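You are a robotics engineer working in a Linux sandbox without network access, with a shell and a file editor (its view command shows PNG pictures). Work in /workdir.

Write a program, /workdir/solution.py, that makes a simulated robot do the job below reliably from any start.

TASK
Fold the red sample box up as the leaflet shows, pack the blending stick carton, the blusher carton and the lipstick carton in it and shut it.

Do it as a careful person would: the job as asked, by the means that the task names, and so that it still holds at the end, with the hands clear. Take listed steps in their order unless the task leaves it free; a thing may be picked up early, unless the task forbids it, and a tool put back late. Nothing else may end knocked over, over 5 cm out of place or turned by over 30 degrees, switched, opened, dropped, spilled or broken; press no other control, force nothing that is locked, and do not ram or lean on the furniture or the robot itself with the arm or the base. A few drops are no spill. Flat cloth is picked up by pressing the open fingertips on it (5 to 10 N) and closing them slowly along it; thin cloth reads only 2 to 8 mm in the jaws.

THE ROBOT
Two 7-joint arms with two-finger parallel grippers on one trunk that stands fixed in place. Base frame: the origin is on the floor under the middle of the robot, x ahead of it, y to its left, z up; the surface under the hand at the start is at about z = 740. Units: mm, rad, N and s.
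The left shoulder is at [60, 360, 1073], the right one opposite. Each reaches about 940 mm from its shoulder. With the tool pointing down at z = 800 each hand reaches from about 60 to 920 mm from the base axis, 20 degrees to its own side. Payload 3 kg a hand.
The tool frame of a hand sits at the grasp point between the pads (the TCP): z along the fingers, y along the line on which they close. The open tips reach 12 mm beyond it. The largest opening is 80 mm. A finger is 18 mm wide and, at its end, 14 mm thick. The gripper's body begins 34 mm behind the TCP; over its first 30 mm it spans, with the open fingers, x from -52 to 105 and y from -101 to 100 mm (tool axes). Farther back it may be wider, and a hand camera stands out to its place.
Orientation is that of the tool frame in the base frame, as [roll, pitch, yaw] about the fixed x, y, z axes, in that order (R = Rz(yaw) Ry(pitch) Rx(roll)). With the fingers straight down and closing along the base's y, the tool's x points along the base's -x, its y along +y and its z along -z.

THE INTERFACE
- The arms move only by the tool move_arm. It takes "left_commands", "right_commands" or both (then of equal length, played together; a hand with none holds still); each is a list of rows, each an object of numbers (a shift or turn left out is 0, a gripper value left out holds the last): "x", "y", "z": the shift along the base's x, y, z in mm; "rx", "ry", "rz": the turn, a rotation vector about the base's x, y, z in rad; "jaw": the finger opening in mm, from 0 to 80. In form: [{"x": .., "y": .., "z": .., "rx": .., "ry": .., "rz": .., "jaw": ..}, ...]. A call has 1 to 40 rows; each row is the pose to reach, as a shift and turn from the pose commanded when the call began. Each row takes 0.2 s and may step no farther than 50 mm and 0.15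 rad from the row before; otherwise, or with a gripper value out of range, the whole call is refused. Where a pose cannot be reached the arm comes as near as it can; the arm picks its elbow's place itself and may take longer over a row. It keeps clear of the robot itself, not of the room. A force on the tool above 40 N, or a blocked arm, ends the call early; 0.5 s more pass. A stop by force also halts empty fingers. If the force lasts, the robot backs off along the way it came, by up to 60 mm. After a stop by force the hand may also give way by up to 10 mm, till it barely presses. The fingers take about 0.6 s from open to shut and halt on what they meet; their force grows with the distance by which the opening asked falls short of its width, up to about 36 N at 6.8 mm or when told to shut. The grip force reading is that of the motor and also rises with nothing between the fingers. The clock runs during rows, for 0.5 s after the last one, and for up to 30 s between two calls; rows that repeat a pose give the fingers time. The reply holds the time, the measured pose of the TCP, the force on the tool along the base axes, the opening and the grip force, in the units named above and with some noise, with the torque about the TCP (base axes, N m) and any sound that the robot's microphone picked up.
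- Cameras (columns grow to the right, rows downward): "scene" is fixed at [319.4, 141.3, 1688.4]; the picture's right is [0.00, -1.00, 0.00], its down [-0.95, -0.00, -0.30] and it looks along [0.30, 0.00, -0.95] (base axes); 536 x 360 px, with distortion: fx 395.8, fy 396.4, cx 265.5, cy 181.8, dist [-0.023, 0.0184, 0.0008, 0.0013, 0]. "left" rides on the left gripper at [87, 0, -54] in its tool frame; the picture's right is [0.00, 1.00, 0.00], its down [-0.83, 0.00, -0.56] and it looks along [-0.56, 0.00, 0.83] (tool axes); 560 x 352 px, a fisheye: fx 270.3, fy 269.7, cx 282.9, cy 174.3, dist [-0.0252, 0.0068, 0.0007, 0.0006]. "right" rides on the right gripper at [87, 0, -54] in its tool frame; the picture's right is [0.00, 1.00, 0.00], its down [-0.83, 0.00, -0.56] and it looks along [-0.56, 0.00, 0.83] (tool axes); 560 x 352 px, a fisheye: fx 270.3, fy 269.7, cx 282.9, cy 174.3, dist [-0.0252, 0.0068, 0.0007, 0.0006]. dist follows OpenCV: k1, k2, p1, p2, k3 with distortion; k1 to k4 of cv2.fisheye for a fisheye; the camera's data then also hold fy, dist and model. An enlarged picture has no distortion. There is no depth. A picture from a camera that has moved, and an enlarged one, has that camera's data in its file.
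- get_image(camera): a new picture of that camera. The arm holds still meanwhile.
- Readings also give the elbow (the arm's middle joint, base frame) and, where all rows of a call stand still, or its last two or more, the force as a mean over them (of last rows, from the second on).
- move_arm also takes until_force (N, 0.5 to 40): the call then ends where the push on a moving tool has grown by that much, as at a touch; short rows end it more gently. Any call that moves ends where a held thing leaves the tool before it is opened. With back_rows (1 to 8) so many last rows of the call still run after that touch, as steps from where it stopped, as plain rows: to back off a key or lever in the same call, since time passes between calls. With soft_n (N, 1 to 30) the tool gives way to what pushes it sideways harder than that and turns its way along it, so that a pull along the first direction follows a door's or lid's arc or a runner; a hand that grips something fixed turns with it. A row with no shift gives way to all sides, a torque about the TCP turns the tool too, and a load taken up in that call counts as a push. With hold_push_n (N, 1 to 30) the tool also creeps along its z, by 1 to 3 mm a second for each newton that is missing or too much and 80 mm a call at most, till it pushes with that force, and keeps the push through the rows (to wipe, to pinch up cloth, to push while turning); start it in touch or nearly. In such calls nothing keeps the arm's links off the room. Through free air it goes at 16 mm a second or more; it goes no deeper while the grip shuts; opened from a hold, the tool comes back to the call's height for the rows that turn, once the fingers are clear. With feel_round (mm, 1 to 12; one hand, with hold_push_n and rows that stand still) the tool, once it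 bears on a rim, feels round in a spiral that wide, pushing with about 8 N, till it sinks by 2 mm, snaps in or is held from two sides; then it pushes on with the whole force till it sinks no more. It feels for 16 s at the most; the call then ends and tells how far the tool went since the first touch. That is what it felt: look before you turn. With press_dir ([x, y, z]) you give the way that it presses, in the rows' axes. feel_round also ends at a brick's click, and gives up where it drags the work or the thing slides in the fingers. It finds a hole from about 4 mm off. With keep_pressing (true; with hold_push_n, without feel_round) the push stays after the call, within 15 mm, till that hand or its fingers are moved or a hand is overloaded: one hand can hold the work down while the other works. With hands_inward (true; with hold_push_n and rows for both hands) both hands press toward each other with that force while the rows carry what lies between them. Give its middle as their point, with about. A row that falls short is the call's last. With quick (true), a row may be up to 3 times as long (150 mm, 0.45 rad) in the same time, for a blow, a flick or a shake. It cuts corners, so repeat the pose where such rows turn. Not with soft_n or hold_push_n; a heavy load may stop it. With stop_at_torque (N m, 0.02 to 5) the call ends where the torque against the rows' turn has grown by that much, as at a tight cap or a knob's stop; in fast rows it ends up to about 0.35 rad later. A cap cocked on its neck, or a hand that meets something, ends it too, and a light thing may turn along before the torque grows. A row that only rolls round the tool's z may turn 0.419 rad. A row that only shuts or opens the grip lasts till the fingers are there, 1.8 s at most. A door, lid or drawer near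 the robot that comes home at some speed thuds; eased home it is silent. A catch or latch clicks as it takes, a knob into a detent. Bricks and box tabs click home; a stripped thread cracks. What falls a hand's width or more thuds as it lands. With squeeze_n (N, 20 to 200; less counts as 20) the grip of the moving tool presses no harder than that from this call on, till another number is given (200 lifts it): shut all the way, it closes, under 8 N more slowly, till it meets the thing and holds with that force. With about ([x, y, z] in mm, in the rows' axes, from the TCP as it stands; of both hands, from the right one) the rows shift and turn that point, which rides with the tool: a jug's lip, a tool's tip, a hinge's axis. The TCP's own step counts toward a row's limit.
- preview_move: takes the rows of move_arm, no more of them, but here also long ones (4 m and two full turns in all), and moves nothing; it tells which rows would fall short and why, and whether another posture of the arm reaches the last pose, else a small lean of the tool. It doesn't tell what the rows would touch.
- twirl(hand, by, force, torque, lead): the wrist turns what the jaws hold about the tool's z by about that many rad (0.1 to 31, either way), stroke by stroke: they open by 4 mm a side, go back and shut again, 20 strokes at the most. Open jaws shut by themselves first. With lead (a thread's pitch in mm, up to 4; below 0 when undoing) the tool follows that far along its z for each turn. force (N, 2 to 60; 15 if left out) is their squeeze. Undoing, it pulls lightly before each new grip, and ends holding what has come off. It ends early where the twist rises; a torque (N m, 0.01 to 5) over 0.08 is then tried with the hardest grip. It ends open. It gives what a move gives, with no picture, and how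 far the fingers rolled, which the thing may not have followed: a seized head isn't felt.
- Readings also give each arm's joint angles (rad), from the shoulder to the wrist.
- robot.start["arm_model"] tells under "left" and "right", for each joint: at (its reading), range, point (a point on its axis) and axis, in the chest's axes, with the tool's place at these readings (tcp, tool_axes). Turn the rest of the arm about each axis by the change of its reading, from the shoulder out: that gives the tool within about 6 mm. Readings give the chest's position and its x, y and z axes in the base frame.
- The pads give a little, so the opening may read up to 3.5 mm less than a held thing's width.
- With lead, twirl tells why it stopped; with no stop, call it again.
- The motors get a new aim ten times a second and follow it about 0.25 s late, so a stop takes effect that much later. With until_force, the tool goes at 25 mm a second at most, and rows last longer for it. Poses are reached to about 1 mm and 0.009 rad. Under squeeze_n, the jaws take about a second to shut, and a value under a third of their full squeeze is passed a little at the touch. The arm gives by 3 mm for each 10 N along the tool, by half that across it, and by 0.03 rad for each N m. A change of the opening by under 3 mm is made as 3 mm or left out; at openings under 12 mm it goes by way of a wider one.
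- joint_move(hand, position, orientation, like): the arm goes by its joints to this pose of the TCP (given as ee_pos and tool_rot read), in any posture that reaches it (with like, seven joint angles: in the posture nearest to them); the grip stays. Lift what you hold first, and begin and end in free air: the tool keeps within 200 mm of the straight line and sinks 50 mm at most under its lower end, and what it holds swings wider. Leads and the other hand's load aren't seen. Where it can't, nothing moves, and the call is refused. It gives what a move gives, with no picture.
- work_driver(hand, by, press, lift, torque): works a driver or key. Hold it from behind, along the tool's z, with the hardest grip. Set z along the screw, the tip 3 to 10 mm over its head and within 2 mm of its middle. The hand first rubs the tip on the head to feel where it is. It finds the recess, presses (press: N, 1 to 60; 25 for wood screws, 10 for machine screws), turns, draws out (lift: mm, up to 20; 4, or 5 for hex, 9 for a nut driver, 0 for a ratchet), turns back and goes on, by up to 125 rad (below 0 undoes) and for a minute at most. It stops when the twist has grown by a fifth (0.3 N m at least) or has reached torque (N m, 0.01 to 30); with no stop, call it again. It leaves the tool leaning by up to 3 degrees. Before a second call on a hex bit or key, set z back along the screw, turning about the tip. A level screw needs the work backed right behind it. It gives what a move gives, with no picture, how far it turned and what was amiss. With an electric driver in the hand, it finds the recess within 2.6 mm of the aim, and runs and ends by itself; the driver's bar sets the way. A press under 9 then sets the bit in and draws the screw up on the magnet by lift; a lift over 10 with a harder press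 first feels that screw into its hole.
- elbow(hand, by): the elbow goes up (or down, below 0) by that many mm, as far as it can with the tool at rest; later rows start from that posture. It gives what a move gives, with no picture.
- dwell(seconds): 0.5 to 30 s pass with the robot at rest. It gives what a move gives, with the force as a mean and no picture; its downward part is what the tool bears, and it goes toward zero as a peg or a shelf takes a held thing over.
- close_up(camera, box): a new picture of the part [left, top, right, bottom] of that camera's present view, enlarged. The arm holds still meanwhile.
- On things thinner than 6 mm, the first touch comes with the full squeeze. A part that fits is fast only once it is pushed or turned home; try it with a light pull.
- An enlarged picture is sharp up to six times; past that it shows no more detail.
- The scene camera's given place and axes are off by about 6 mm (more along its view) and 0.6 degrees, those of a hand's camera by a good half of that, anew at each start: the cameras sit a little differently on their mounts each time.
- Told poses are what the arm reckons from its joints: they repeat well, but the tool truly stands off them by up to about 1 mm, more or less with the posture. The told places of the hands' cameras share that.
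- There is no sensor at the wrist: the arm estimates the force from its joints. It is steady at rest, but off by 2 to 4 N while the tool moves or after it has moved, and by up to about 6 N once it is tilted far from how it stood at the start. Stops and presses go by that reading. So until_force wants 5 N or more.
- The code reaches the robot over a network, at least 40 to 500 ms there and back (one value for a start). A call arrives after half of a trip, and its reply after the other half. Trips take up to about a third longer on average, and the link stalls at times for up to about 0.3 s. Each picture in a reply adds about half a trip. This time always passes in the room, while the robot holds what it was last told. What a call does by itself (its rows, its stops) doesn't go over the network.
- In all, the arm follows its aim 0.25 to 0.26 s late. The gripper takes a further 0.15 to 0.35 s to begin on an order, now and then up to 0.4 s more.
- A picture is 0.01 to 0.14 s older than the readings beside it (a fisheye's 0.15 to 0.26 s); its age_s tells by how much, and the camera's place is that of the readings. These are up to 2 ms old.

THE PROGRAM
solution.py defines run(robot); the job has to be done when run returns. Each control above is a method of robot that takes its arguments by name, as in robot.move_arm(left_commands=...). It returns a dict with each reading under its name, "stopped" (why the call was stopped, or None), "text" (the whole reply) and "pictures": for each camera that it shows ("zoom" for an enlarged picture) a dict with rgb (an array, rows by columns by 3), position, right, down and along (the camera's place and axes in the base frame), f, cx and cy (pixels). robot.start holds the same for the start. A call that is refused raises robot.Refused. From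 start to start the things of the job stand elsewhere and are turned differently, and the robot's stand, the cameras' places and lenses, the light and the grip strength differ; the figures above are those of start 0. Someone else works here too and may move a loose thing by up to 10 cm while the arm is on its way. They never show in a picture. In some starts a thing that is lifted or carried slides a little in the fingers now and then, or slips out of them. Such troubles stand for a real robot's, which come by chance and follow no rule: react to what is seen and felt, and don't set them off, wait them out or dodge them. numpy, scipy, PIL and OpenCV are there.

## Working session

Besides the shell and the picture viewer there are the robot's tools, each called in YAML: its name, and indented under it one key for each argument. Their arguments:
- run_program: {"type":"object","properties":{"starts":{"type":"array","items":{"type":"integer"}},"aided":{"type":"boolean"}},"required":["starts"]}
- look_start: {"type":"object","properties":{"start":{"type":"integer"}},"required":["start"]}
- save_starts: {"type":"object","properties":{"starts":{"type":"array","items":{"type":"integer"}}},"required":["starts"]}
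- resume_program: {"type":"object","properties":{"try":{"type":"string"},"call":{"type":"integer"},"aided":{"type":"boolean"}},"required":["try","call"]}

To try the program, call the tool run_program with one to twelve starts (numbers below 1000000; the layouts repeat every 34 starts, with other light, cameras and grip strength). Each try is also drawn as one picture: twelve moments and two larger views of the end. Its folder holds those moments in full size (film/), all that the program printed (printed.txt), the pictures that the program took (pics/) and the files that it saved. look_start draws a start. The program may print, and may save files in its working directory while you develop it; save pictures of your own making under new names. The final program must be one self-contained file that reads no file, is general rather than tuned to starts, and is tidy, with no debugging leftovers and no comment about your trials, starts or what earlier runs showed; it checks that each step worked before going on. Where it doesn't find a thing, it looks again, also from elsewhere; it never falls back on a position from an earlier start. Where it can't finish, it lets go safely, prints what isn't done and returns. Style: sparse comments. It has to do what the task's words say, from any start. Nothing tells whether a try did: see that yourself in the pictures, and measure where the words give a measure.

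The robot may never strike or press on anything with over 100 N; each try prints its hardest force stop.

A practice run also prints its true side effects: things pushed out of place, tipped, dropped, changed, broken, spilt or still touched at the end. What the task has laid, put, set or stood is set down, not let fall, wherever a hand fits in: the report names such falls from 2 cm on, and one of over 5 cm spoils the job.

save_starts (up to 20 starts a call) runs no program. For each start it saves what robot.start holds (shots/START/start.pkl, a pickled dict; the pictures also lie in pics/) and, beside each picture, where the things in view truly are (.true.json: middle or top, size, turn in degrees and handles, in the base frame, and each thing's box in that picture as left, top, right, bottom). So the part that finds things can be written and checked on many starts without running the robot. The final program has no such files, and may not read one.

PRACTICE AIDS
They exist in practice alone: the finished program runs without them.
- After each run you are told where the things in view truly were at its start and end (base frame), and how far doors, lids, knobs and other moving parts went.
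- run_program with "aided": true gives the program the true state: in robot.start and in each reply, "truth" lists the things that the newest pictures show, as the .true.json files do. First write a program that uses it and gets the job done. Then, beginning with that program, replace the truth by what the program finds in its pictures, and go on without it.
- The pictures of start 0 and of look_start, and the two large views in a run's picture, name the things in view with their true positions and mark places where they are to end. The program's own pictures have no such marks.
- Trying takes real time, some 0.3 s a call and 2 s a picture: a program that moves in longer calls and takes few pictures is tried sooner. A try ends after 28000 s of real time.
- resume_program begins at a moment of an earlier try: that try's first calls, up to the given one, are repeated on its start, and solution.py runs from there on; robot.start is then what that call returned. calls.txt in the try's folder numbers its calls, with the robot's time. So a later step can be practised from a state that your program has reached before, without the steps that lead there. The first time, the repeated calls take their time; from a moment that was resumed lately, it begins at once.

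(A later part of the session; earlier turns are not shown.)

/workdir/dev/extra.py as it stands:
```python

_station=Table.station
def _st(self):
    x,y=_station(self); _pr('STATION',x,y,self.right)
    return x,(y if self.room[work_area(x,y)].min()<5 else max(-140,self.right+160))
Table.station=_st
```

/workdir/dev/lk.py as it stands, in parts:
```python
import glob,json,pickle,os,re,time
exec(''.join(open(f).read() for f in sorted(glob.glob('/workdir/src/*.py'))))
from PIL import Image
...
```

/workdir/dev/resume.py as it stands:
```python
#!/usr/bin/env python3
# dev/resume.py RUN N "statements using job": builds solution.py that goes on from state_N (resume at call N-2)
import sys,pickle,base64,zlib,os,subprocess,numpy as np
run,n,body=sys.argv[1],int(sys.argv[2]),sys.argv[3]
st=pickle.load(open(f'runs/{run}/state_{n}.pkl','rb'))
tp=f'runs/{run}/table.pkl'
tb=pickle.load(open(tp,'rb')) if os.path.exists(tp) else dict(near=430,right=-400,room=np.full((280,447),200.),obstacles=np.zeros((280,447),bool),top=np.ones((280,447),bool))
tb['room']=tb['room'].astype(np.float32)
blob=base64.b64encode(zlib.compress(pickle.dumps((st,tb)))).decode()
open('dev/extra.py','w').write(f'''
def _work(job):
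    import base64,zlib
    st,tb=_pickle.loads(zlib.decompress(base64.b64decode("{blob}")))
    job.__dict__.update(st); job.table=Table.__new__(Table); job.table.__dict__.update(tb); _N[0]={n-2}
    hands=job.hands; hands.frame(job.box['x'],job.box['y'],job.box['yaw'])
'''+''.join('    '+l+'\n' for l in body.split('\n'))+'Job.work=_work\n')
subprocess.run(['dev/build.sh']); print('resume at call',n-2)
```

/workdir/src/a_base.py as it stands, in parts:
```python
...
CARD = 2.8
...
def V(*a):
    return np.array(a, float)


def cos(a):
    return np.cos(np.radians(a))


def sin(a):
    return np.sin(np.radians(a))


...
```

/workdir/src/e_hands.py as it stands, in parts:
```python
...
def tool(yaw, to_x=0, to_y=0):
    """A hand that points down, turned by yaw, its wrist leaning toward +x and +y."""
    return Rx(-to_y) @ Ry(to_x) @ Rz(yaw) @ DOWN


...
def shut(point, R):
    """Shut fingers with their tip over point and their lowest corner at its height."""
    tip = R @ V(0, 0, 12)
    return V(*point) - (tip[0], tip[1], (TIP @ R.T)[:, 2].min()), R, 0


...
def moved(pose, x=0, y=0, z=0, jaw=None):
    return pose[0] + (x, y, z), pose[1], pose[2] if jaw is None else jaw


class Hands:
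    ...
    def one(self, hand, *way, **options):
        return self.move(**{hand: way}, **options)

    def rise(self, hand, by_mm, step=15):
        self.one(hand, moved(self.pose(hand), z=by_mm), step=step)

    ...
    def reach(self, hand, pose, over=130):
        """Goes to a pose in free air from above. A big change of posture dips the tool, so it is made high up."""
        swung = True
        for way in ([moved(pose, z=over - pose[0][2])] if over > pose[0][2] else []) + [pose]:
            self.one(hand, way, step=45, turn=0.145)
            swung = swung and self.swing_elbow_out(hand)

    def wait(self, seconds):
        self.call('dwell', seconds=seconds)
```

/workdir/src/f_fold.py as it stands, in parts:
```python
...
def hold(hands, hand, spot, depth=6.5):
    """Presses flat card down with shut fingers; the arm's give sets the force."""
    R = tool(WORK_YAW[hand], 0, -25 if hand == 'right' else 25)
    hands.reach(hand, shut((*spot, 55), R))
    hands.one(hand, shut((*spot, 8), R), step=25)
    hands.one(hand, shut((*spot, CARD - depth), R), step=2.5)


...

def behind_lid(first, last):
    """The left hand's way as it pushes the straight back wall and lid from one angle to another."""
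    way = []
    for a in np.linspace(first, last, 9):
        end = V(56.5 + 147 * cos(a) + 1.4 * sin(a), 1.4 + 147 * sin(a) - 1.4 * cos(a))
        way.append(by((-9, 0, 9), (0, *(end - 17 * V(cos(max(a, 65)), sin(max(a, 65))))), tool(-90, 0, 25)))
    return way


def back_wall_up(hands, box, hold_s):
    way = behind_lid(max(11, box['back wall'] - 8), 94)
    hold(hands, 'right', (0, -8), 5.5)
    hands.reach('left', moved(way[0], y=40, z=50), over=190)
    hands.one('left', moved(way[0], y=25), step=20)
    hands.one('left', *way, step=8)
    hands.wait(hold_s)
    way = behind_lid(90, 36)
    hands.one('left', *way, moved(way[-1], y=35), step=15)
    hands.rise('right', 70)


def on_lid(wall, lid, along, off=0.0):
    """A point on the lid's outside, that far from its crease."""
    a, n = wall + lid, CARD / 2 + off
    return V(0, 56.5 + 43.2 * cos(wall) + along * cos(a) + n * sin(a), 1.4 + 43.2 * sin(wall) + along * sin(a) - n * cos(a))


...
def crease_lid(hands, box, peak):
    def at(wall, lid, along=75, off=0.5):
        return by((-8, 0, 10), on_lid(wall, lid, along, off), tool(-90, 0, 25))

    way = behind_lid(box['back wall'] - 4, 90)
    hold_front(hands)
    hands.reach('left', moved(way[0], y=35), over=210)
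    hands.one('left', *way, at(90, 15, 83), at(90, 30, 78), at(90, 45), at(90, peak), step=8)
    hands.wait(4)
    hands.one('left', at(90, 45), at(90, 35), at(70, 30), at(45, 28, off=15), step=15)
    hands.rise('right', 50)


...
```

run_program:
  starts: [16,43,50]
  aided: true

```text
start 16: the program ran to its end; ended at 1004 s after 638 calls; force stops 1, the hardest at 40 N; side effects: none; picture: runs/065_start16/film.png
truly, at the start (base frame, mm): red sample box middle [532.0, -33.0, 741.0], turned -62.0 degrees; blending stick carton middle [488.0, 232.0, 750.0], turned 156.0 degrees; red sample box inside top [533.0, -32.0, 743.0], turned -62.0 degrees; blusher carton middle [541.0, -341.0, 749.0], turned -108.0 degrees; lipstick carton middle [613.0, -233.0, 751.0], turned 166.0 degrees; red sample box left back ear middle [548.0, 103.0, 741.0], turned to 0.0 degrees (shut 90.0, open 0.0); red sample box left lid wing middle [620.0, 129.0, 741.0], turned to 0.0 degrees (shut 90.0, open 0.0); red sample box left side middle [479.0, 67.0, 741.0], turned to 0.0 degrees (shut 90.0, open 0.0); gold applicator head middle [507.0, 344.0, 762.0], turned -78.0 degrees; gold applicator head middle [588.0, 347.0, 762.0], turned -96.0 degrees; red sample box left front ear middle [408.0, 30.0, 741.0], turned to -0.0 degrees (shut 90.0, open 0.0); red sample box back wall middle [601.0, 3.0, 741.0], turned to -0.0 degrees (shut 90.0, open 0.0); red sample box lid middle [666.0, 37.0, 741.0], turned to -0.0 degrees (shut 90.0, open 0.0); gold applicator head middle [505.0, 408.0, 762.0], turned -91.0 degrees; gold applicator head middle [592.0, 409.0, 762.0], turned -100.0 degrees; red sample box lid flap middle [727.0, 69.0, 741.0], turned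 to 0.0 degrees (shut 90.0, open 0.0)
truly, at the end (base frame, mm): red sample box middle [427.0, -139.0, 741.0], turned -2.0 degrees; red sample box inside top [427.0, -137.0, 743.0], turned -2.0 degrees; red sample box wall top middle [426.0, -192.0, 785.0], turned to 80.5 degrees (shut 90.0, open 0.0); red sample box front wall middle [426.0, -196.0, 763.0], turned to 89.4 degrees (shut 90.0, open 0.0); red sample box inner wall middle [426.0, -189.0, 765.0], turned to 98.5 degrees (shut 90.0, open 0.0); red sample box lid flap middle [426.0, -184.0, 765.0], turned to 85.5 degrees (shut 90.0, open 0.0); red sample box lid middle [428.0, -132.0, 783.0], turned to 94.0 degrees (shut 90.0, open 0.0); red sample box left side middle [336.0, -136.0, 763.0], turned to 89.5 degrees (shut 90.0, open 0.0); red sample box right side middle [519.0, -142.0, 763.0], turned to 89.5 degrees (shut 90.0, open 0.0); red sample box back wall middle [429.0, -81.0, 763.0], turned to 87.1 degrees (shut 90.0, open 0.0); gold applicator head middle [507.0, 344.0, 762.0], turned -78.0 degrees; gold applicator head middle [588.0, 347.0, 762.0], turned -96.0 degrees; gold applicator head middle [505.0, 408.0, 762.0], turned -91.0 degrees; gold applicator head middle [592.0, 409.0, 762.0], turned -100.0 degrees
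truly, parts that move: red sample box left back ear turns from 90 (shut) to 0 (open) degrees: 0 at the start, -31.7 to 157.5 on the way, 89.3 at the end; red sample box left lid wing turns from 90 (shut) to 0 (open) degrees: 0 at the start, 0 to 161.6 on the way, 95.9 at the end; red sample box left side turns from 90 (shut) to 0 (open) degrees: 0 at the start, -0.5 to 147.5 on the way, 89.5 at the end; red sample box left front ear turns from 90 (shut) to 0 (open) degrees: -0 at the start, -31.8 to 157 on the way, 89.5 at the end; red sample box back wall turns from 90 (shut) to 0 (open) degrees: -0 at the start, -2 to 90.6 on the way, 87.1 at the end; red sample box lid turns from 90 (shut) to 0 (open) degrees: -0 at the start, -1.3 to 94 on the way, 94 at the end; red sample box lid flap turns from 90 (shut) to 0 (open) degrees: 0 at the start, -0.1 to 110.3 on the way, 85.5 at the end; red sample box right side turns from 90 (shut) to 0 (open) degrees: 0 at the start, 0 to 145.4 on the way, 89.5 at the end

start 43: the program ran to its end; ended at 1109 s after 691 calls; force stops 0; side effects: none; picture: runs/065_start43/film.png
truly, at the start (base frame, mm): red sample box middle [590.0, -2.0, 741.0], turned 111.0 degrees; blending stick carton middle [518.0, 234.0, 750.0], turned -41.0 degrees; red sample box inside top [588.0, -3.0, 743.0], turned 111.0 degrees; blusher carton middle [420.0, -310.0, 749.0], turned -70.0 degrees; lipstick carton middle [579.0, -214.0, 751.0], turned 150.0 degrees; red sample box left lid wing middle [483.0, -153.0, 741.0], turned to 0.0 degrees (shut 90.0, open 0.0); red sample box left back ear middle [558.0, -135.0, 741.0], turned to 0.0 degrees (shut 90.0, open 0.0); red sample box lid middle [449.0, -57.0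, 741.0], turned to -0.0 degrees (shut 90.0, open 0.0); red sample box lid flap middle [385.0, -82.0, 741.0], turned to 0.0 degrees (shut 90.0, open 0.0); red sample box left side middle [631.0, -108.0, 741.0], turned to 0.0 degrees (shut 90.0, open 0.0); red sample box right front ear middle [624.0, 132.0, 741.0], turned to -0.0 degrees (shut 90.0, open 0.0); red sample box back wall middle [517.0, -30.0, 741.0], turned to -0.0 degrees (shut 90.0, open 0.0); red sample box right side middle [549.0, 103.0, 741.0], turned to 0.0 degrees (shut 90.0, open 0.0); gold applicator head middle [588.0, 397.0, 762.0], turned -96.0 degrees; gold applicator head middle [507.0, 394.0, 762.0], turned -78.0 degrees; red sample box right back ear middle [476.0, 75.0, 741.0], turned to 0.0 degrees (shut 90.0, open 0.0)
truly, at the end (base frame, mm): red sample box inside top [437.0, -142.0, 743.0], turned -1.0 degrees; red sample box wall top middle [436.0, -197.0, 785.0], turned to 80.0 degrees (shut 90.0, open 0.0); red sample box lid flap middle [436.0, -189.0, 767.0], turned to 86.2 degrees (shut 90.0, open 0.0); red sample box front wall middle [436.0, -201.0, 763.0], turned to 89.4 degrees (shut 90.0, open 0.0); red sample box inner wall middle [436.0, -193.0, 765.0], turned to 98.9 degrees (shut 90.0, open 0.0); red sample box lid middle [437.0, -137.0, 784.0], turned to 93.3 degrees (shut 90.0, open 0.0); red sample box right side middle [529.0, -145.0, 763.0], turned to 89.4 degrees (shut 90.0, open 0.0); red sample box left side middle [345.0, -142.0, 763.0], turned to 89.4 degrees (shut 90.0, open 0.0); red sample box back wall middle [438.0, -86.0, 763.0], turned to 87.1 degrees (shut 90.0, open 0.0); gold applicator head middle [507.0, 394.0, 762.0], turned -78.0 degrees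; gold applicator head middle [588.0, 397.0, 762.0], turned -96.0 degrees
truly, parts that move: red sample box left lid wing turns from 90 (shut) to 0 (open) degrees: 0 at the start, -0.4 to 161.4 on the way, 95.8 at the end; red sample box left back ear turns from 90 (shut) to 0 (open) degrees: 0 at the start, -33.9 to 157.4 on the way, 89.3 at the end; red sample box lid turns from 90 (shut) to 0 (open) degrees: -0 at the start, -0.4 to 93.3 on the way, 93.3 at the end; red sample box lid flap turns from 90 (shut) to 0 (open) degrees: 0 at the start, -0.1 to 108.9 on the way, 86.2 at the end; red sample box left side turns from 90 (shut) to 0 (open) degrees: 0 at the start, -0.5 to 148 on the way, 89.4 at the end; red sample box right front ear turns from 90 (shut) to 0 (open) degrees: -0 at the start, -27.1 to 157.2 on the way, 89.5 at the end; red sample box back wall turns from 90 (shut) to 0 (open) degrees: -0 at the start, -2.2 to 90.6 on the way, 87.1 at the end; red sample box right side turns from 90 (shut) to 0 (open) degrees: 0 at the start, 0 to 145.7 on the way, 89.4 at the end

start 50: the program ran to its end; ended at 1040 s after 670 calls; force stops 1, the hardest at 40 N; side effects: none; picture: runs/065_start50/film.png
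truly, at the start (base frame, mm): red sample box middle [532.0, -33.0, 741.0], turned -62.0 degrees; blending stick carton middle [488.0, 232.0, 750.0], turned 156.0 degrees; red sample box inside top [533.0, -32.0, 743.0], turned -62.0 degrees; blusher carton middle [541.0, -341.0, 749.0], turned -108.0 degrees; lipstick carton middle [613.0, -233.0, 751.0], turned 166.0 degrees; red sample box left lid wing middle [620.0, 129.0, 741.0], turned to 0.0 degrees (shut 90.0, open 0.0); red sample box left back ear middle [548.0, 103.0, 741.0], turned to 0.0 degrees (shut 90.0, open 0.0); red sample box lid middle [666.0, 37.0, 741.0], turned to -0.0 degrees (shut 90.0, open 0.0); red sample box back wall middle [601.0, 3.0, 741.0], turned to -0.0 degrees (shut 90.0, open 0.0); red sample box lid flap middle [727.0, 69.0, 741.0], turned to 0.0 degrees (shut 90.0, open 0.0); red sample box left side middle [479.0, 67.0, 741.0], turned to 0.0 degrees (shut 90.0, open 0.0); gold applicator head middle [588.0, 347.0, 762.0], turned -96.0 degrees; gold applicator head middle [507.0, 344.0, 762.0], turned -78.0 degrees; red sample box right lid wing middle [716.0, -52.0, 741.0], turned to 0.0 degrees (shut 90.0, open 0.0); red sample box left front ear middle [408.0, 30.0, 741.0], turned to -0.0 degrees (shut 90.0, open 0.0); red sample box right front ear middle [513.0, -170.0, 741.0], turned to -0.0 degrees (shut 90.0, open 0.0)
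truly, at the end (base frame, mm): red sample box middle [431.0, -147.0, 741.0], turned -2.0 degrees; red sample box inside top [431.0, -145.0, 743.0], turned -2.0 degrees; red sample box wall top middle [429.0, -201.0, 785.0], turned to 80.5 degrees (shut 90.0, open 0.0); red sample box lid flap middle [429.0, -192.0, 767.0], turned to 86.2 degrees (shut 90.0, open 0.0); red sample box front wall middle [429.0, -204.0, 763.0], turned to 89.4 degrees (shut 90.0, open 0.0); red sample box inner wall middle [429.0, -197.0, 764.0], turned to 98.4 degrees (shut 90.0, open 0.0); red sample box lid middle [431.0, -140.0, 784.0], turned to 93.3 degrees (shut 90.0, open 0.0); red sample box left side middle [339.0, -144.0, 763.0], turned to 89.4 degrees (shut 90.0, open 0.0); red sample box right side middle [522.0, -150.0, 763.0], turned to 89.4 degrees (shut 90.0, open 0.0); red sample box back wall middle [433.0, -89.0, 763.0], turned to 87.1 degrees (shut 90.0, open 0.0); gold applicator head middle [507.0, 344.0, 762.0], turned -78.0 degrees; gold applicator head middle [588.0, 347.0, 762.0], turned -96.0 degrees; gold applicator head middle [505.0, 408.0, 762.0], turned -91.0 degrees; gold applicator head middle [592.0, 409.0, 762.0], turned -100.0 degrees
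truly, parts that move: red sample box left lid wing turns from 90 (shut) to 0 (open) degrees: 0 at the start, 0 to 160.2 on the way, 95 at the end; red sample box left back ear turns from 90 (shut) to 0 (open) degrees: 0 at the start, -33.4 to 157.8 on the way, 89.3 at the end; red sample box lid turns from 90 (shut) to 0 (open) degrees: -0 at the start, -1.1 to 93.3 on the way, 93.3 at the end; red sample box back wall turns from 90 (shut) to 0 (open) degrees: -0 at the start, -2.2 to 90.7 on the way, 87.1 at the end; red sample box lid flap turns from 90 (shut) to 0 (open) degrees: 0 at the start, -0.1 to 110.6 on the way, 86.2 at the end; red sample box left side turns from 90 (shut) to 0 (open) degrees: 0 at the start, -0.6 to 147.8 on the way, 89.4 at the end; red sample box right lid wing turns from 90 (shut) to 0 (open) degrees: 0 at the start, 0 to 156.8 on the way, 92.8 at the end; red sample box left front ear turns from 90 (shut) to 0 (open) degrees: -0 at the start, -33.4 to 156.9 on the way, 89.5 at the end
```

```bash
cd /workdir && for s in 16 43 50; do echo == $s; grep -E "STOP|out of reach|JUMP|ERR|NOT" runs/065_start$s/hook.txt | cut -c1-150; done; ls runs/00[0-3]*/pics | grep -i zoom | head; ls pics | head -30
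```

```text
== 16
  STOP 99 square:1177 stopped in row 22 (right hand): the force on the tool passed its limit
== 43
== 50
  STOP 100 square:1177 stopped in row 20 (right hand): the force on the tool passed its limit
107 square q0.99 (-22,5,-32) JUMP18
  STOP 508 take_side:785 stopped in row 1 (right hand): the arm was blocked (arm near the robot
--
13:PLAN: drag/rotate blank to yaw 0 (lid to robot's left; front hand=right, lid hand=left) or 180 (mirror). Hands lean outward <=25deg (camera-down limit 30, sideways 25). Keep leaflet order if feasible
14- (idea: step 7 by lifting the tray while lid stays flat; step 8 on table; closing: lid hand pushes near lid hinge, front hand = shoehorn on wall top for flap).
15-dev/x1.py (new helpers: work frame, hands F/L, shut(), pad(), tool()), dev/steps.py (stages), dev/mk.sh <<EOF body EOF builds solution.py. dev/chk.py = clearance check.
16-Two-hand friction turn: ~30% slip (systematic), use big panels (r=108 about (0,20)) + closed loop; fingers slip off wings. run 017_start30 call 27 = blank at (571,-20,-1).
003_zoom.json
003_zoom.png
004_zoom.json
004_zoom.png
005_zoom.json
005_zoom.png
006_zoom.json
006_zoom.png
007_zoom.json
007_zoom.png
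all0.png
all1.png
all2.png
blank.png
leaf.png
m.png
rect_raw.png
top.png
```

View /workdir/pics/leaf.png

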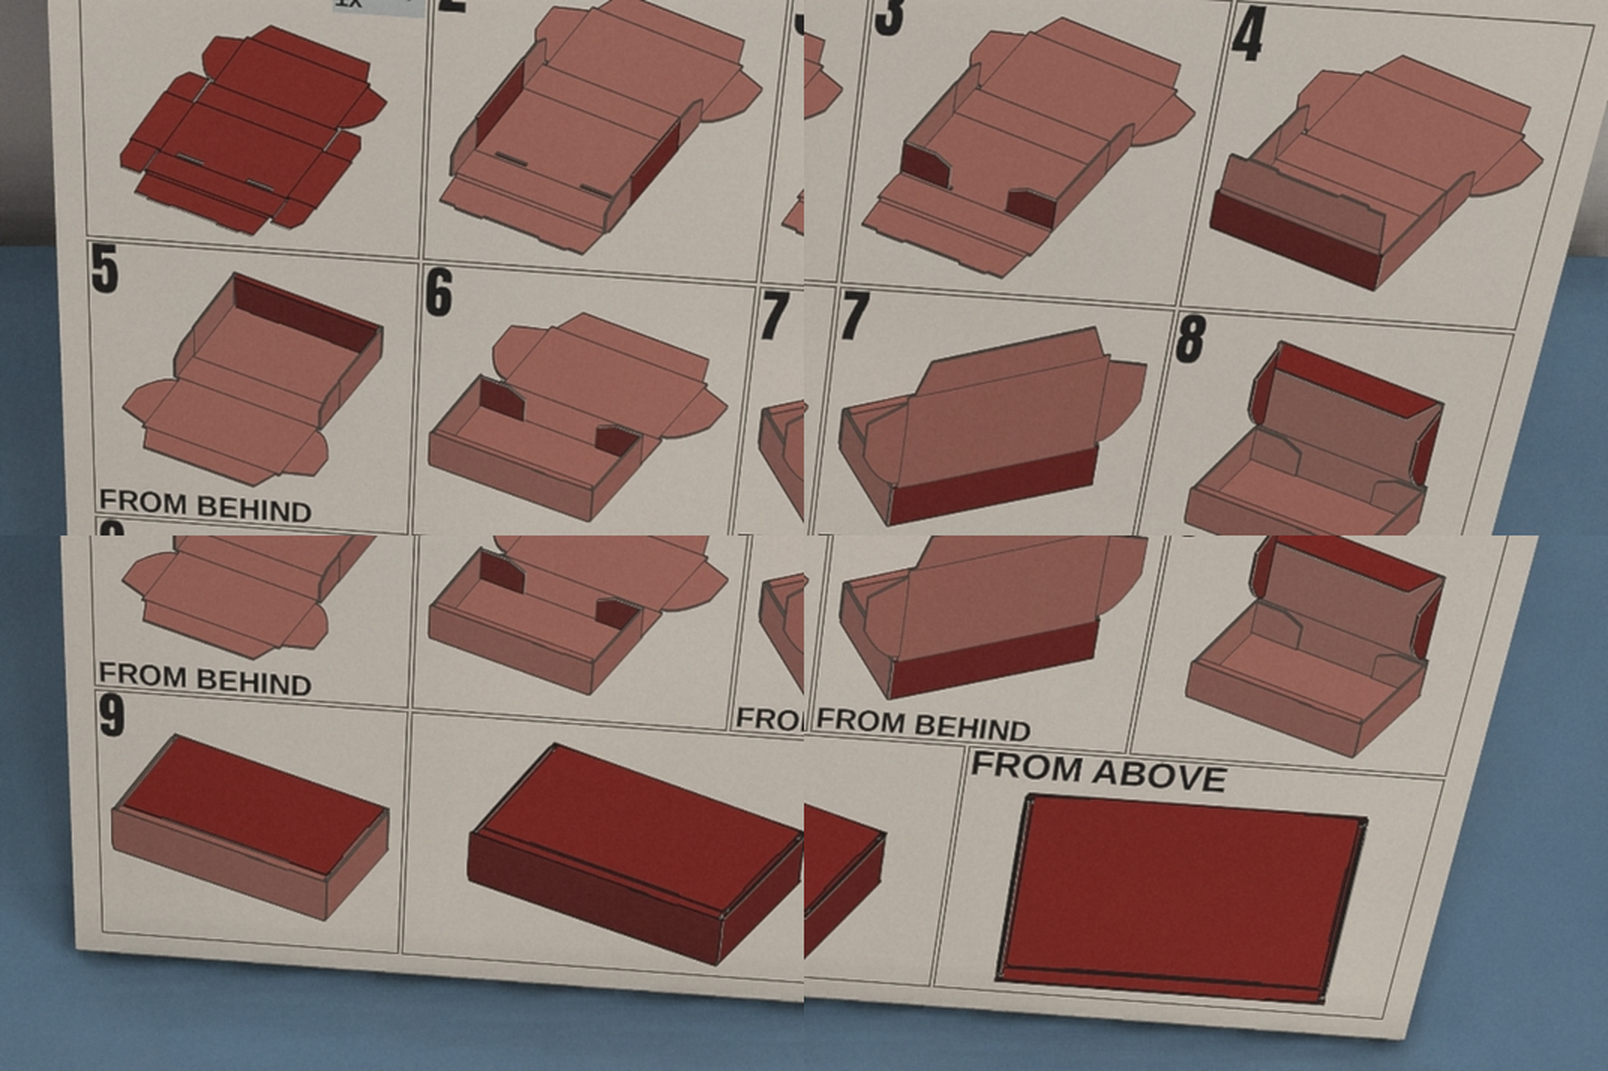

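```bash
cd /workdir; grep STOP runs/065_start50/hook.txt; python3 - <<'E'
import json
for l in open('runs/065_start50/log.jsonl'):
    r=json.loads(l)
    if r['n']==508: print(r['stopped'],r['control'],r['right_ee_pos'])
E
```

```text
  STOP 100 square:1177 stopped in row 20 (right hand): the force on the tool passed its limit
  STOP 508 take_side:785 stopped in row 1 (right hand): the arm was blocked (arm near the robot
stopped in row 1 (right hand): the arm was blocked (arm near the robot's body); the commanded pose is now the measured one move_arm [338.2, -120.6, 870.1]
```

```bash
cd /workdir && rm -f dev/extra.py && cp -r src dev/src_065 && dev/build.sh final && cp solution.py dev/final_065.py
grep -v "^  " runs/064_start3424/hook.txt | tail -22; cat src/c_box.py | sed -n 1,200p | grep -n "def \|^[A-Z_]* =" 
```

```text
277 front_ear_in q0.99 (2,4,0) lfe=91/90
295 start_front_wall q0.98 (1,5,1) fw=20/20
316 front_wall_up q0.98 (1,6,1) fw=52/50
340 crease_wall_top q0.99 (2,5,1) fw=42/44 wt=34/32
374 roll_inner_wall q0.97 (1,6,1) fw=86/89
394 back_ear_in q0.97 (2,7,1) rbe=91
414 back_ear_in q0.97 (2,7,1) lbe=94/91
448 wing_in q0.97 (-11,4,-2) rlw=94/94
465 square q0.97 (-3,1,-1)
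494 wing_in q0.97 (4,-2,1) llw=97/95
518 start_flap q0.98 (3,-2,0) lf=29/26
539 flap_in q0.97 (2,-3,-0) lf=63/59
556 start_back_wall q0.95 (0,-4,-1) bw=18/17
576 back_wall_up q0.96 (-0,-4,-1) bw=44/43
592 put blendin True (-40,1,-92) err -0,-5,0 z3
597 pack q0.97 (-0,-4,-1)
615 put blusher True (-14,9,-1) err -2,-0,-0 z3
620 pack q0.97 (0,-4,-1)
643 put lipstic True (46,8,89) err -0,6,-0 z3
648 pack q0.97 (-0,-4,-1) wt=73/80
669 crease_lid q0.96 (0,-3,-1) wt=73/80 bw=51/50 l=34/33
700 shut_lid q0.98 (0,-5,-1) wt=73/80 bw=89/87 l=87/93
3:def both_sides(name, parent, hinge, axis, outline):
9:def across(*half):
14:PANELS = {
31:NAMES = list(PANELS)
32:HULLS = [V(*p[3])[ConvexHull(p[3]).vertices] for p in PANELS.values()]
35:def rim_points(spacing=4.0):
52:def panel_frames(box):
66:def placed(frames, panel, points):
70:def behind_card(frames, eye, points):
83:def visible_rim(view, box):
105:def match_rim(view, box, reach):
125:def fit_box(views, box, spread, reaches=(10, 6, 4, 3, 2.5), calibrate=False):
133:    def state(values):
140:        def misses(values):
159:def cover(view, box):
168:def edge_support(view, box):
178:def climb(score, state, steps, rounds=4):
191:def agreement(views, box):
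195:def shift_box(views, box, steps=(12, 12, 4)):
199:def find_box(views, box, scan=(), calibrate=False):
```

```bash
cd /workdir && sed -n '/^def find_box/,$p' src/c_box.py; sed -n '/^def panel_frames/,/^def placed/p' src/c_box.py
```

```text
def find_box(views, box, scan=(), calibrate=False):
    """Follows the box from a guess; scan names the creases just worked on. Also gives the share of edges seen."""
    def best(states):
        return max(states, key=lambda state: agreement(views, state))

    place = {'x': 20, 'y': 20, 'yaw': 8}
    far = shift_box(views, box, (48, 48, 16))
    if np.hypot(far['x'] - box['x'], far['y'] - box['y']) > 25 or abs(far['yaw'] - box['yaw']) > 8:
        box = best([box, far])
    for _ in range(2):
        if len(scan) > 1:
            box = best({**box, **{name: box[name] + change for name, change in zip(scan, changes)}}
                       for changes in itertools.product(range(-24, 25, 4), repeat=len(scan)))
        for name in scan:
            box = best({**box, name: angle} for angle in range(-40 if 'ear' in name else 0, 116, 2))
        box = fit_box(views, shift_box(views, box), place, (8, 4))
    creases = {n: 6 if n in scan else 2 for n in NAMES[1:] if box[n] or n in scan}
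    box = fit_box(views, box, {**place, **creases}, calibrate=calibrate)
    support = np.concatenate([s[bare] for s, bare in (edge_support(v, box) for v in views)])
    return box, support.mean() if len(support) > 40 else 0.0


def panel_frames(box):
    """Each panel's turn and shift from the flat blank; box holds x, y, yaw and the creases' angles."""
    frames = {}
    for name, (parent, hinge, axis, _) in PANELS.items():
        if parent is None:
            frames[name] = Rz(box['yaw']), V(box['x'], box['y'], TABLE)
            continue
        R, t = frames[parent]
        fold = Rx(axis[0] * box[name]) if axis[0] else Ry(axis[1] * box[name])
        hinge = V(*hinge, CARD / 2)
        frames[name] = R @ fold, t + R @ (hinge - fold @ hinge)
    return V(*[f[0] for f in frames.values()]), V(*[f[1] for f in frames.values()])


def placed(frames, panel, points):
```

```bash
cd /workdir && python3 - <<'E'
def sub(p,a,b):
    p='/workdir/src/'+p; t=open(p).read(); assert t.count(a)==1,(p,a); open(p,'w').write(t.replace(a,b))
sub('f_fold.py','''def behind_lid(first, last):
    """The left hand's way as it pushes the straight back wall and lid from one angle to another."""
    way = []
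    for a in np.linspace(first, last, 9):
        end = V(56.5 + 147 * cos(a) + 1.4 * sin(a), 1.4 + 147 * sin(a) - 1.4 * cos(a))
''','''def behind_lid(box, first, last):
    """The left hand's way as it pushes the straight back wall and lid from one angle to another."""
    way, length = [], 147 if box['flap'] > 30 else 181
    for a in np.linspace(first, last, 9):
        end = V(56.5 + length * cos(a) + 1.4 * sin(a), 1.4 + length * sin(a) - 1.4 * cos(a))
''')
sub('f_fold.py',"behind_lid(max(11,","behind_lid(box, max(11,")
sub('f_fold.py',"behind_lid(90, 36)","behind_lid(box, 90, 36)")
sub('f_fold.py',"behind_lid(box['back wall'] - 4, 90)","behind_lid(box, box['back wall'] - 4, 90)")
sub('f_fold.py','''def on_lid(wall, lid, along''','''def lay_lid_back(hands, box, hold_s):
    """Lays the lid on the table again, where its wings and flap can be folded."""
    way = [shut((0, 56.5 + 120 * cos(a), CARD + 120 * sin(a)), tool(-90, 0, 10)) for a in np.linspace(box['back wall'] + 12, 2, 7)]
    hold(hands, 'right', (0, -8), 5.5)
    hands.reach('left', way[0], over=190)
    hands.one('left', *way, step=10)
    hands.one('left', moved(way[-1], z=-8), step=2.5)
    hands.wait(hold_s)
    hands.one('left', *way[::-1], step=15)
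    hands.rise('right', 70)


def on_lid(wall, lid, along''')
E
python3 dev/resume.py 064_start3424 414 "job.step(start_back_wall, {'back wall': (9, 90)}, [(42,), (48,), (54,)])
job.step(back_wall_up, {'back wall': (30, 90)}, [(0.5,), (5,)], {'back wall': 42})
job.step(lay_lid_back, {'back wall': (0, 90)}, [(3,)], {'back wall': 25})
job.step(lay_lid_back, {'back wall': (0, 90)}, [(15,)], {'back wall': 25})"
```

```text
resume at call 412
```

resume_program:
  try: "064_start3424"
  call: 412
  aided: true

```text
start 3424: the program ran to its end; ended at 907 s after 78 calls; force stops 1, the hardest at 40 N; side effects: none; picture: runs/066_start3424/film.png
truly, at the start (base frame, mm): red sample box middle [552.0, -77.0, 741.0], turned 139.0 degrees; blending stick carton middle [397.0, 124.0, 750.0], turned -147.0 degrees; red sample box inside top [551.0, -78.0, 743.0], turned 139.0 degrees; blusher carton middle [628.0, -266.0, 749.0], turned 110.0 degrees; lipstick carton middle [657.0, -391.0, 751.0], turned -64.0 degrees; red sample box right front ear middle [520.0, 58.0, 741.0], turned to -0.0 degrees (shut 90.0, open 0.0); red sample box right side middle [467.0, -2.0, 741.0], turned to 0.0 degrees (shut 90.0, open 0.0); red sample box right back ear middle [416.0, -61.0, 741.0], turned to 0.0 degrees (shut 90.0, open 0.0); red sample box front wall middle [604.0, -18.0, 741.0], turned to -0.0 degrees (shut 90.0, open 0.0); red sample box wall top middle [620.0, 1.0, 741.0], turned to -0.0 degrees (shut 90.0, open 0.0); red sample box inner wall middle [636.0, 19.0, 741.0], turned to 0.0 degrees (shut 90.0, open 0.0); red sample box back wall middle [500.0, -136.0, 741.0], turned to -0.0 degrees (shut 90.0, open 0.0); red sample box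 right lid wing middle [374.0, -125.0, 741.0], turned to 0.0 degrees (shut 90.0, open 0.0); red sample box lid middle [452.0, -191.0, 741.0], turned to -0.0 degrees (shut 90.0, open 0.0); red sample box left lid wing middle [528.0, -260.0, 741.0], turned to 0.0 degrees (shut 90.0, open 0.0); red sample box left front ear middle [690.0, -91.0, 741.0], turned to -0.0 degrees (shut 90.0, open 0.0)
truly, at the end (base frame, mm): red sample box middle [430.0, -60.0, 741.0], turned 1.0 degrees; blending stick carton middle [573.0, 220.0, 750.0], turned 90.0 degrees; red sample box inside top [430.0, -58.0, 743.0], turned 1.0 degrees; blusher carton middle [664.0, -269.0, 749.0], turned 90.0 degrees; lipstick carton middle [657.0, -391.0, 751.0], turned -64.0 degrees; red sample box wall top middle [430.0, -114.0, 785.0], turned to 81.6 degrees (shut 90.0, open 0.0); red sample box front wall middle [430.0, -117.0, 763.0], turned to 89.4 degrees (shut 90.0, open 0.0); red sample box inner wall middle [430.0, -110.0, 764.0], turned to 97.3 degrees (shut 90.0, open 0.0); red sample box lid flap middle [428.0, 159.0, 761.0], turned to 1.3 degrees (shut 90.0, open 0.0); red sample box lid middle [429.0, 91.0, 753.0], turned to -0.3 degrees (shut 90.0, open 0.0); red sample box left side middle [338.0, -61.0, 763.0], turned to 88.5 degrees (shut 90.0, open 0.0); red sample box right side middle [522.0, -59.0, 763.0], turned to 88.5 degrees (shut 90.0, open 0.0); red sample box left lid wing middle [326.0, 92.0, 753.0], turned to 0.4 degrees (shut 90.0, open 0.0); red sample box right lid wing middle [531.0, 94.0, 753.0], turned to 0.2 degrees (shut 90.0, open 0.0); red sample box back wall middle [429.0, 18.0, 744.0], turned to 7.0 degrees (shut 90.0, open 0.0); red sample box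 left back ear middle [362.0, -7.0, 764.0], turned to 90.0 degrees (shut 90.0, open 0.0)
truly, parts that move: red sample box right front ear turns from 90 (shut) to 0 (open) degrees: -0 at the start, -27.9 to 157 on the way, 89.5 at the end; red sample box right side turns from 90 (shut) to 0 (open) degrees: 0 at the start, 0 to 146 on the way, 88.5 at the end; red sample box right back ear turns from 90 (shut) to 0 (open) degrees: 0 at the start, -27.8 to 154.9 on the way, 88.7 at the end; red sample box front wall turns from 90 (shut) to 0 (open) degrees: -0 at the start, -0.1 to 90.8 on the way, 89.4 at the end; red sample box wall top turns from 90 (shut) to 0 (open) degrees: -0 at the start, -0 to 98.6 on the way, 81.6 at the end; red sample box inner wall turns from 90 (shut) to 0 (open) degrees: 0 at the start, 0 to 108.4 on the way, 97.3 at the end; red sample box back wall turns from 90 (shut) to 0 (open) degrees: -0 at the start, -0.6 to 87.1 on the way, 7 at the end; red sample box right lid wing turns from 90 (shut) to 0 (open) degrees: 0 at the start, 0 to 0.3 on the way, 0.2 at the end
```

```bash
cd /workdir && cat runs/066_start3424/hook.txt; python3 dev/lg.py 066_start3424 428 500 l box,bw,l,lf | cut -c1-150 | awk 'NR%1==0' | grep -v "l(-\?[0-9.]*,18[45]" | head -60
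```

```text
429 start_back_wall q0.96 (1,5,0) bw=17/16
450 back_wall_up q0.94 (1,5,1) bw=43/41
470 lay_lid_back q0.97 (0,5,1) bw=8/8
490 lay_lid_back q0.97 (-0,5,0) bw=7/7
430 724 t786 l(-2.3,187.1,215.4) F(-1,-0,-2) w79.9 box(1,-0,1,0) bw=16.5 l=0.3 lf=0.3
431 724 t788 l(-2.1,186.9,215.3) F(0,-0,-2) w79.9 box(1,-0,1,0) bw=16.5 l=0.3 lf=0.3
432 724 t789 l(-2.2,187.0,215.3) F(0,-1,-2) w79.9 box(1,-0,1,0) bw=16.5 l=0.3 lf=0.3
433 724 t790 l(-2.1,187.0,215.3) F(-0,-0,-2) w79.9 box(1,-0,1,0) bw=16.5 l=0.3 lf=0.3
434 725 t791 l(-1.8,186.8,215.2) F(-0,-0,-1) w79.9 box(1,-0,1,0) bw=16.5 l=0.3 lf=0.3
435 726 t793 l(-2.1,186.8,215.3) F(-0,-0,-1) w79.9 box(1,-0,1,1) bw=16.5 l=0.3 lf=0.3
436 977 t795 l(-1.2,278.7,190.2) F(-1,-1,-2) w0.0 g30 box(1,-0,1,1) bw=16.5 l=0.3 lf=0.3
437 977 t796 l(0.1,278.6,189.9) F(1,0,-1) w0.0 g30 box(1,-0,1,1) bw=16.5 l=0.3 lf=0.3
438 977 t797 l(-0.5,279.6,72.7) F(-0,-0,-1) w0.0 g30 box(1,-0,1,1) bw=16.5 lf=0.3
439 977 t799 l(-0.5,278.5,73.0) F(-0,-1,-2) w0.0 g30 box(1,-0,1,1) bw=16.5 lf=0.3
440 978 t800 l(-0.3,264.2,23.3) F(-1,1,-1) w0.0 g30 box(1,-0,1,1) bw=16.5 l=0.3 lf=0.3
441 979 t809 l(0.2,65.7,168.8) F(-0,2,-1) w0.0 g30 box(1,-0,1,1) bw=83.8 l=10.8 lf=2.6
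442 979 t810 l(-0.5,58.7,169.6) F(0,0,-1) w0.0 g30 box(1,-0,1,1) bw=86.7 l=10.3 lf=2.6
443 980 t812 l(-0.7,58.2,169.7) F(0,1,-1) w0.0 g30 box(1,-0,1,1) bw=87.1 l=9.9 lf=2.6
444 982 t816 l(-0.5,243.0,95.5) F(0,0,-2) w0.0 g30 box(1,-0,1,1) bw=41.5 l=0.9 lf=1.5
445 983 t818 l(-0.1,242.9,95.6) F(1,1,-1) w0.0 g30 box(1,-0,1,1) bw=41.3 l=0.8 lf=1.5
446 705 t820 l(21.4,243.5,190.2) F(-1,-0,-1) w0.0 g31 box(1,-0,1,1) l=0.8 lf=1.5
457 990 t837 l(-0.5,127.2,190.1) F(-1,-0,-0) w0.0 g30 box(1,-0,1,1) bw=41.2 l=0.8 lf=1.5
458 990 t838 l(-0.4,127.3,190.1) F(-1,-0,-0) w0.0 g30 box(1,-0,1,1) bw=41.2 l=0.8 lf=1.5
459 990 t839 l(-0.6,126.7,113.9) F(-1,0,-0) w0.0 g30 box(1,-0,1,1) bw=41.2 l=0.8 lf=1.5
460 990 t841 l(-0.3,127.1,114.1) F(-1,1,-1) w0.0 g30 box(1,-0,1,1) bw=41.2 l=0.8 lf=1.5
461 991 t844 l(-0.4,177.8,19.9) F(-1,-1,-1) w0.0 g30 box(-0,-0,1,1) bw=3.6 l=-3.2 lf=1.4
462 992 t846 l(-0.6,178.2,16.4) F(-4,3,13) w0.0 g30 box(-0,-0,1,1) bw=0.0 l=-0.1 lf=1.4
463 993 t850 l(-0.5,178.2,16.4) F(-4,3,13) w0.0 g30 box(-0,-0,1,1) bw=0.0 l=-0.1 lf=1.4
464 994 t853 l(-0.4,126.7,114.0) F(-0,-0,-1) w0.0 g30 box(-0,-0,1,1) bw=8.0 l=-0.4 lf=1.4
465 995 t855 l(-0.1,126.8,113.7) F(-0,-0,-1) w0.0 g30 box(-0,-0,1,1) bw=8.0 l=-0.4 lf=1.4
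466 705 t856 l(0.6,126.9,189.9) F(1,0,-2) w0.0 g30 box(-0,-0,1,1) bw=8.0 l=-0.4 lf=1.4
477 990 t874 l(-0.2,171.3,189.8) F(-1,0,-1) w0.0 g30 box(0,-0,1,1) bw=8.1 l=-0.4 lf=1.4
478 990 t874 l(-0.3,171.4,189.8) F(-1,1,-2) w0.0 g30 box(0,-0,1,1) bw=8.1 l=-0.4 lf=1.3
479 990 t876 l(-0.5,170.6,57.4) F(1,-1,-0) w0.0 g30 box(0,-0,1,1) bw=8.1 l=-0.4 lf=1.3
480 990 t877 l(-0.6,171.0,56.4) F(-0,-0,-1) w0.0 g31 box(0,-0,1,1) bw=8.1 l=-0.5 lf=1.3
481 991 t879 l(-0.3,178.4,19.0) F(-0,-0,-1) w0.0 g31 box(0,-0,1,1) bw=2.3 l=-1.7 lf=1.3
482 992 t881 l(-0.4,178.2,16.4) F(-3,4,13) w0.0 g30 box(0,-0,1,1) bw=0.0 l=-0.1 lf=1.3
483 993 t897 l(-0.3,178.1,16.4) F(-3,3,13) w0.0 g30 box(0,-0,1,1) bw=0.0 l=-0.1 lf=1.3
484 994 t899 l(-0.4,171.3,57.2) F(0,1,-1) w0.0 g31 box(0,-0,1,1) bw=7.0 l=-0.3 lf=1.3
485 995 t901 l(-0.3,171.1,57.0) F(0,0,-1) w0.0 g30 box(0,-0,1,1) bw=7.0 l=-0.3 lf=1.3
486 705 t903 l(0.1,171.3,189.6) F(-0,0,-1) w0.0 g31 box(0,-0,1,1) l=-0.3 lf=1.3
```

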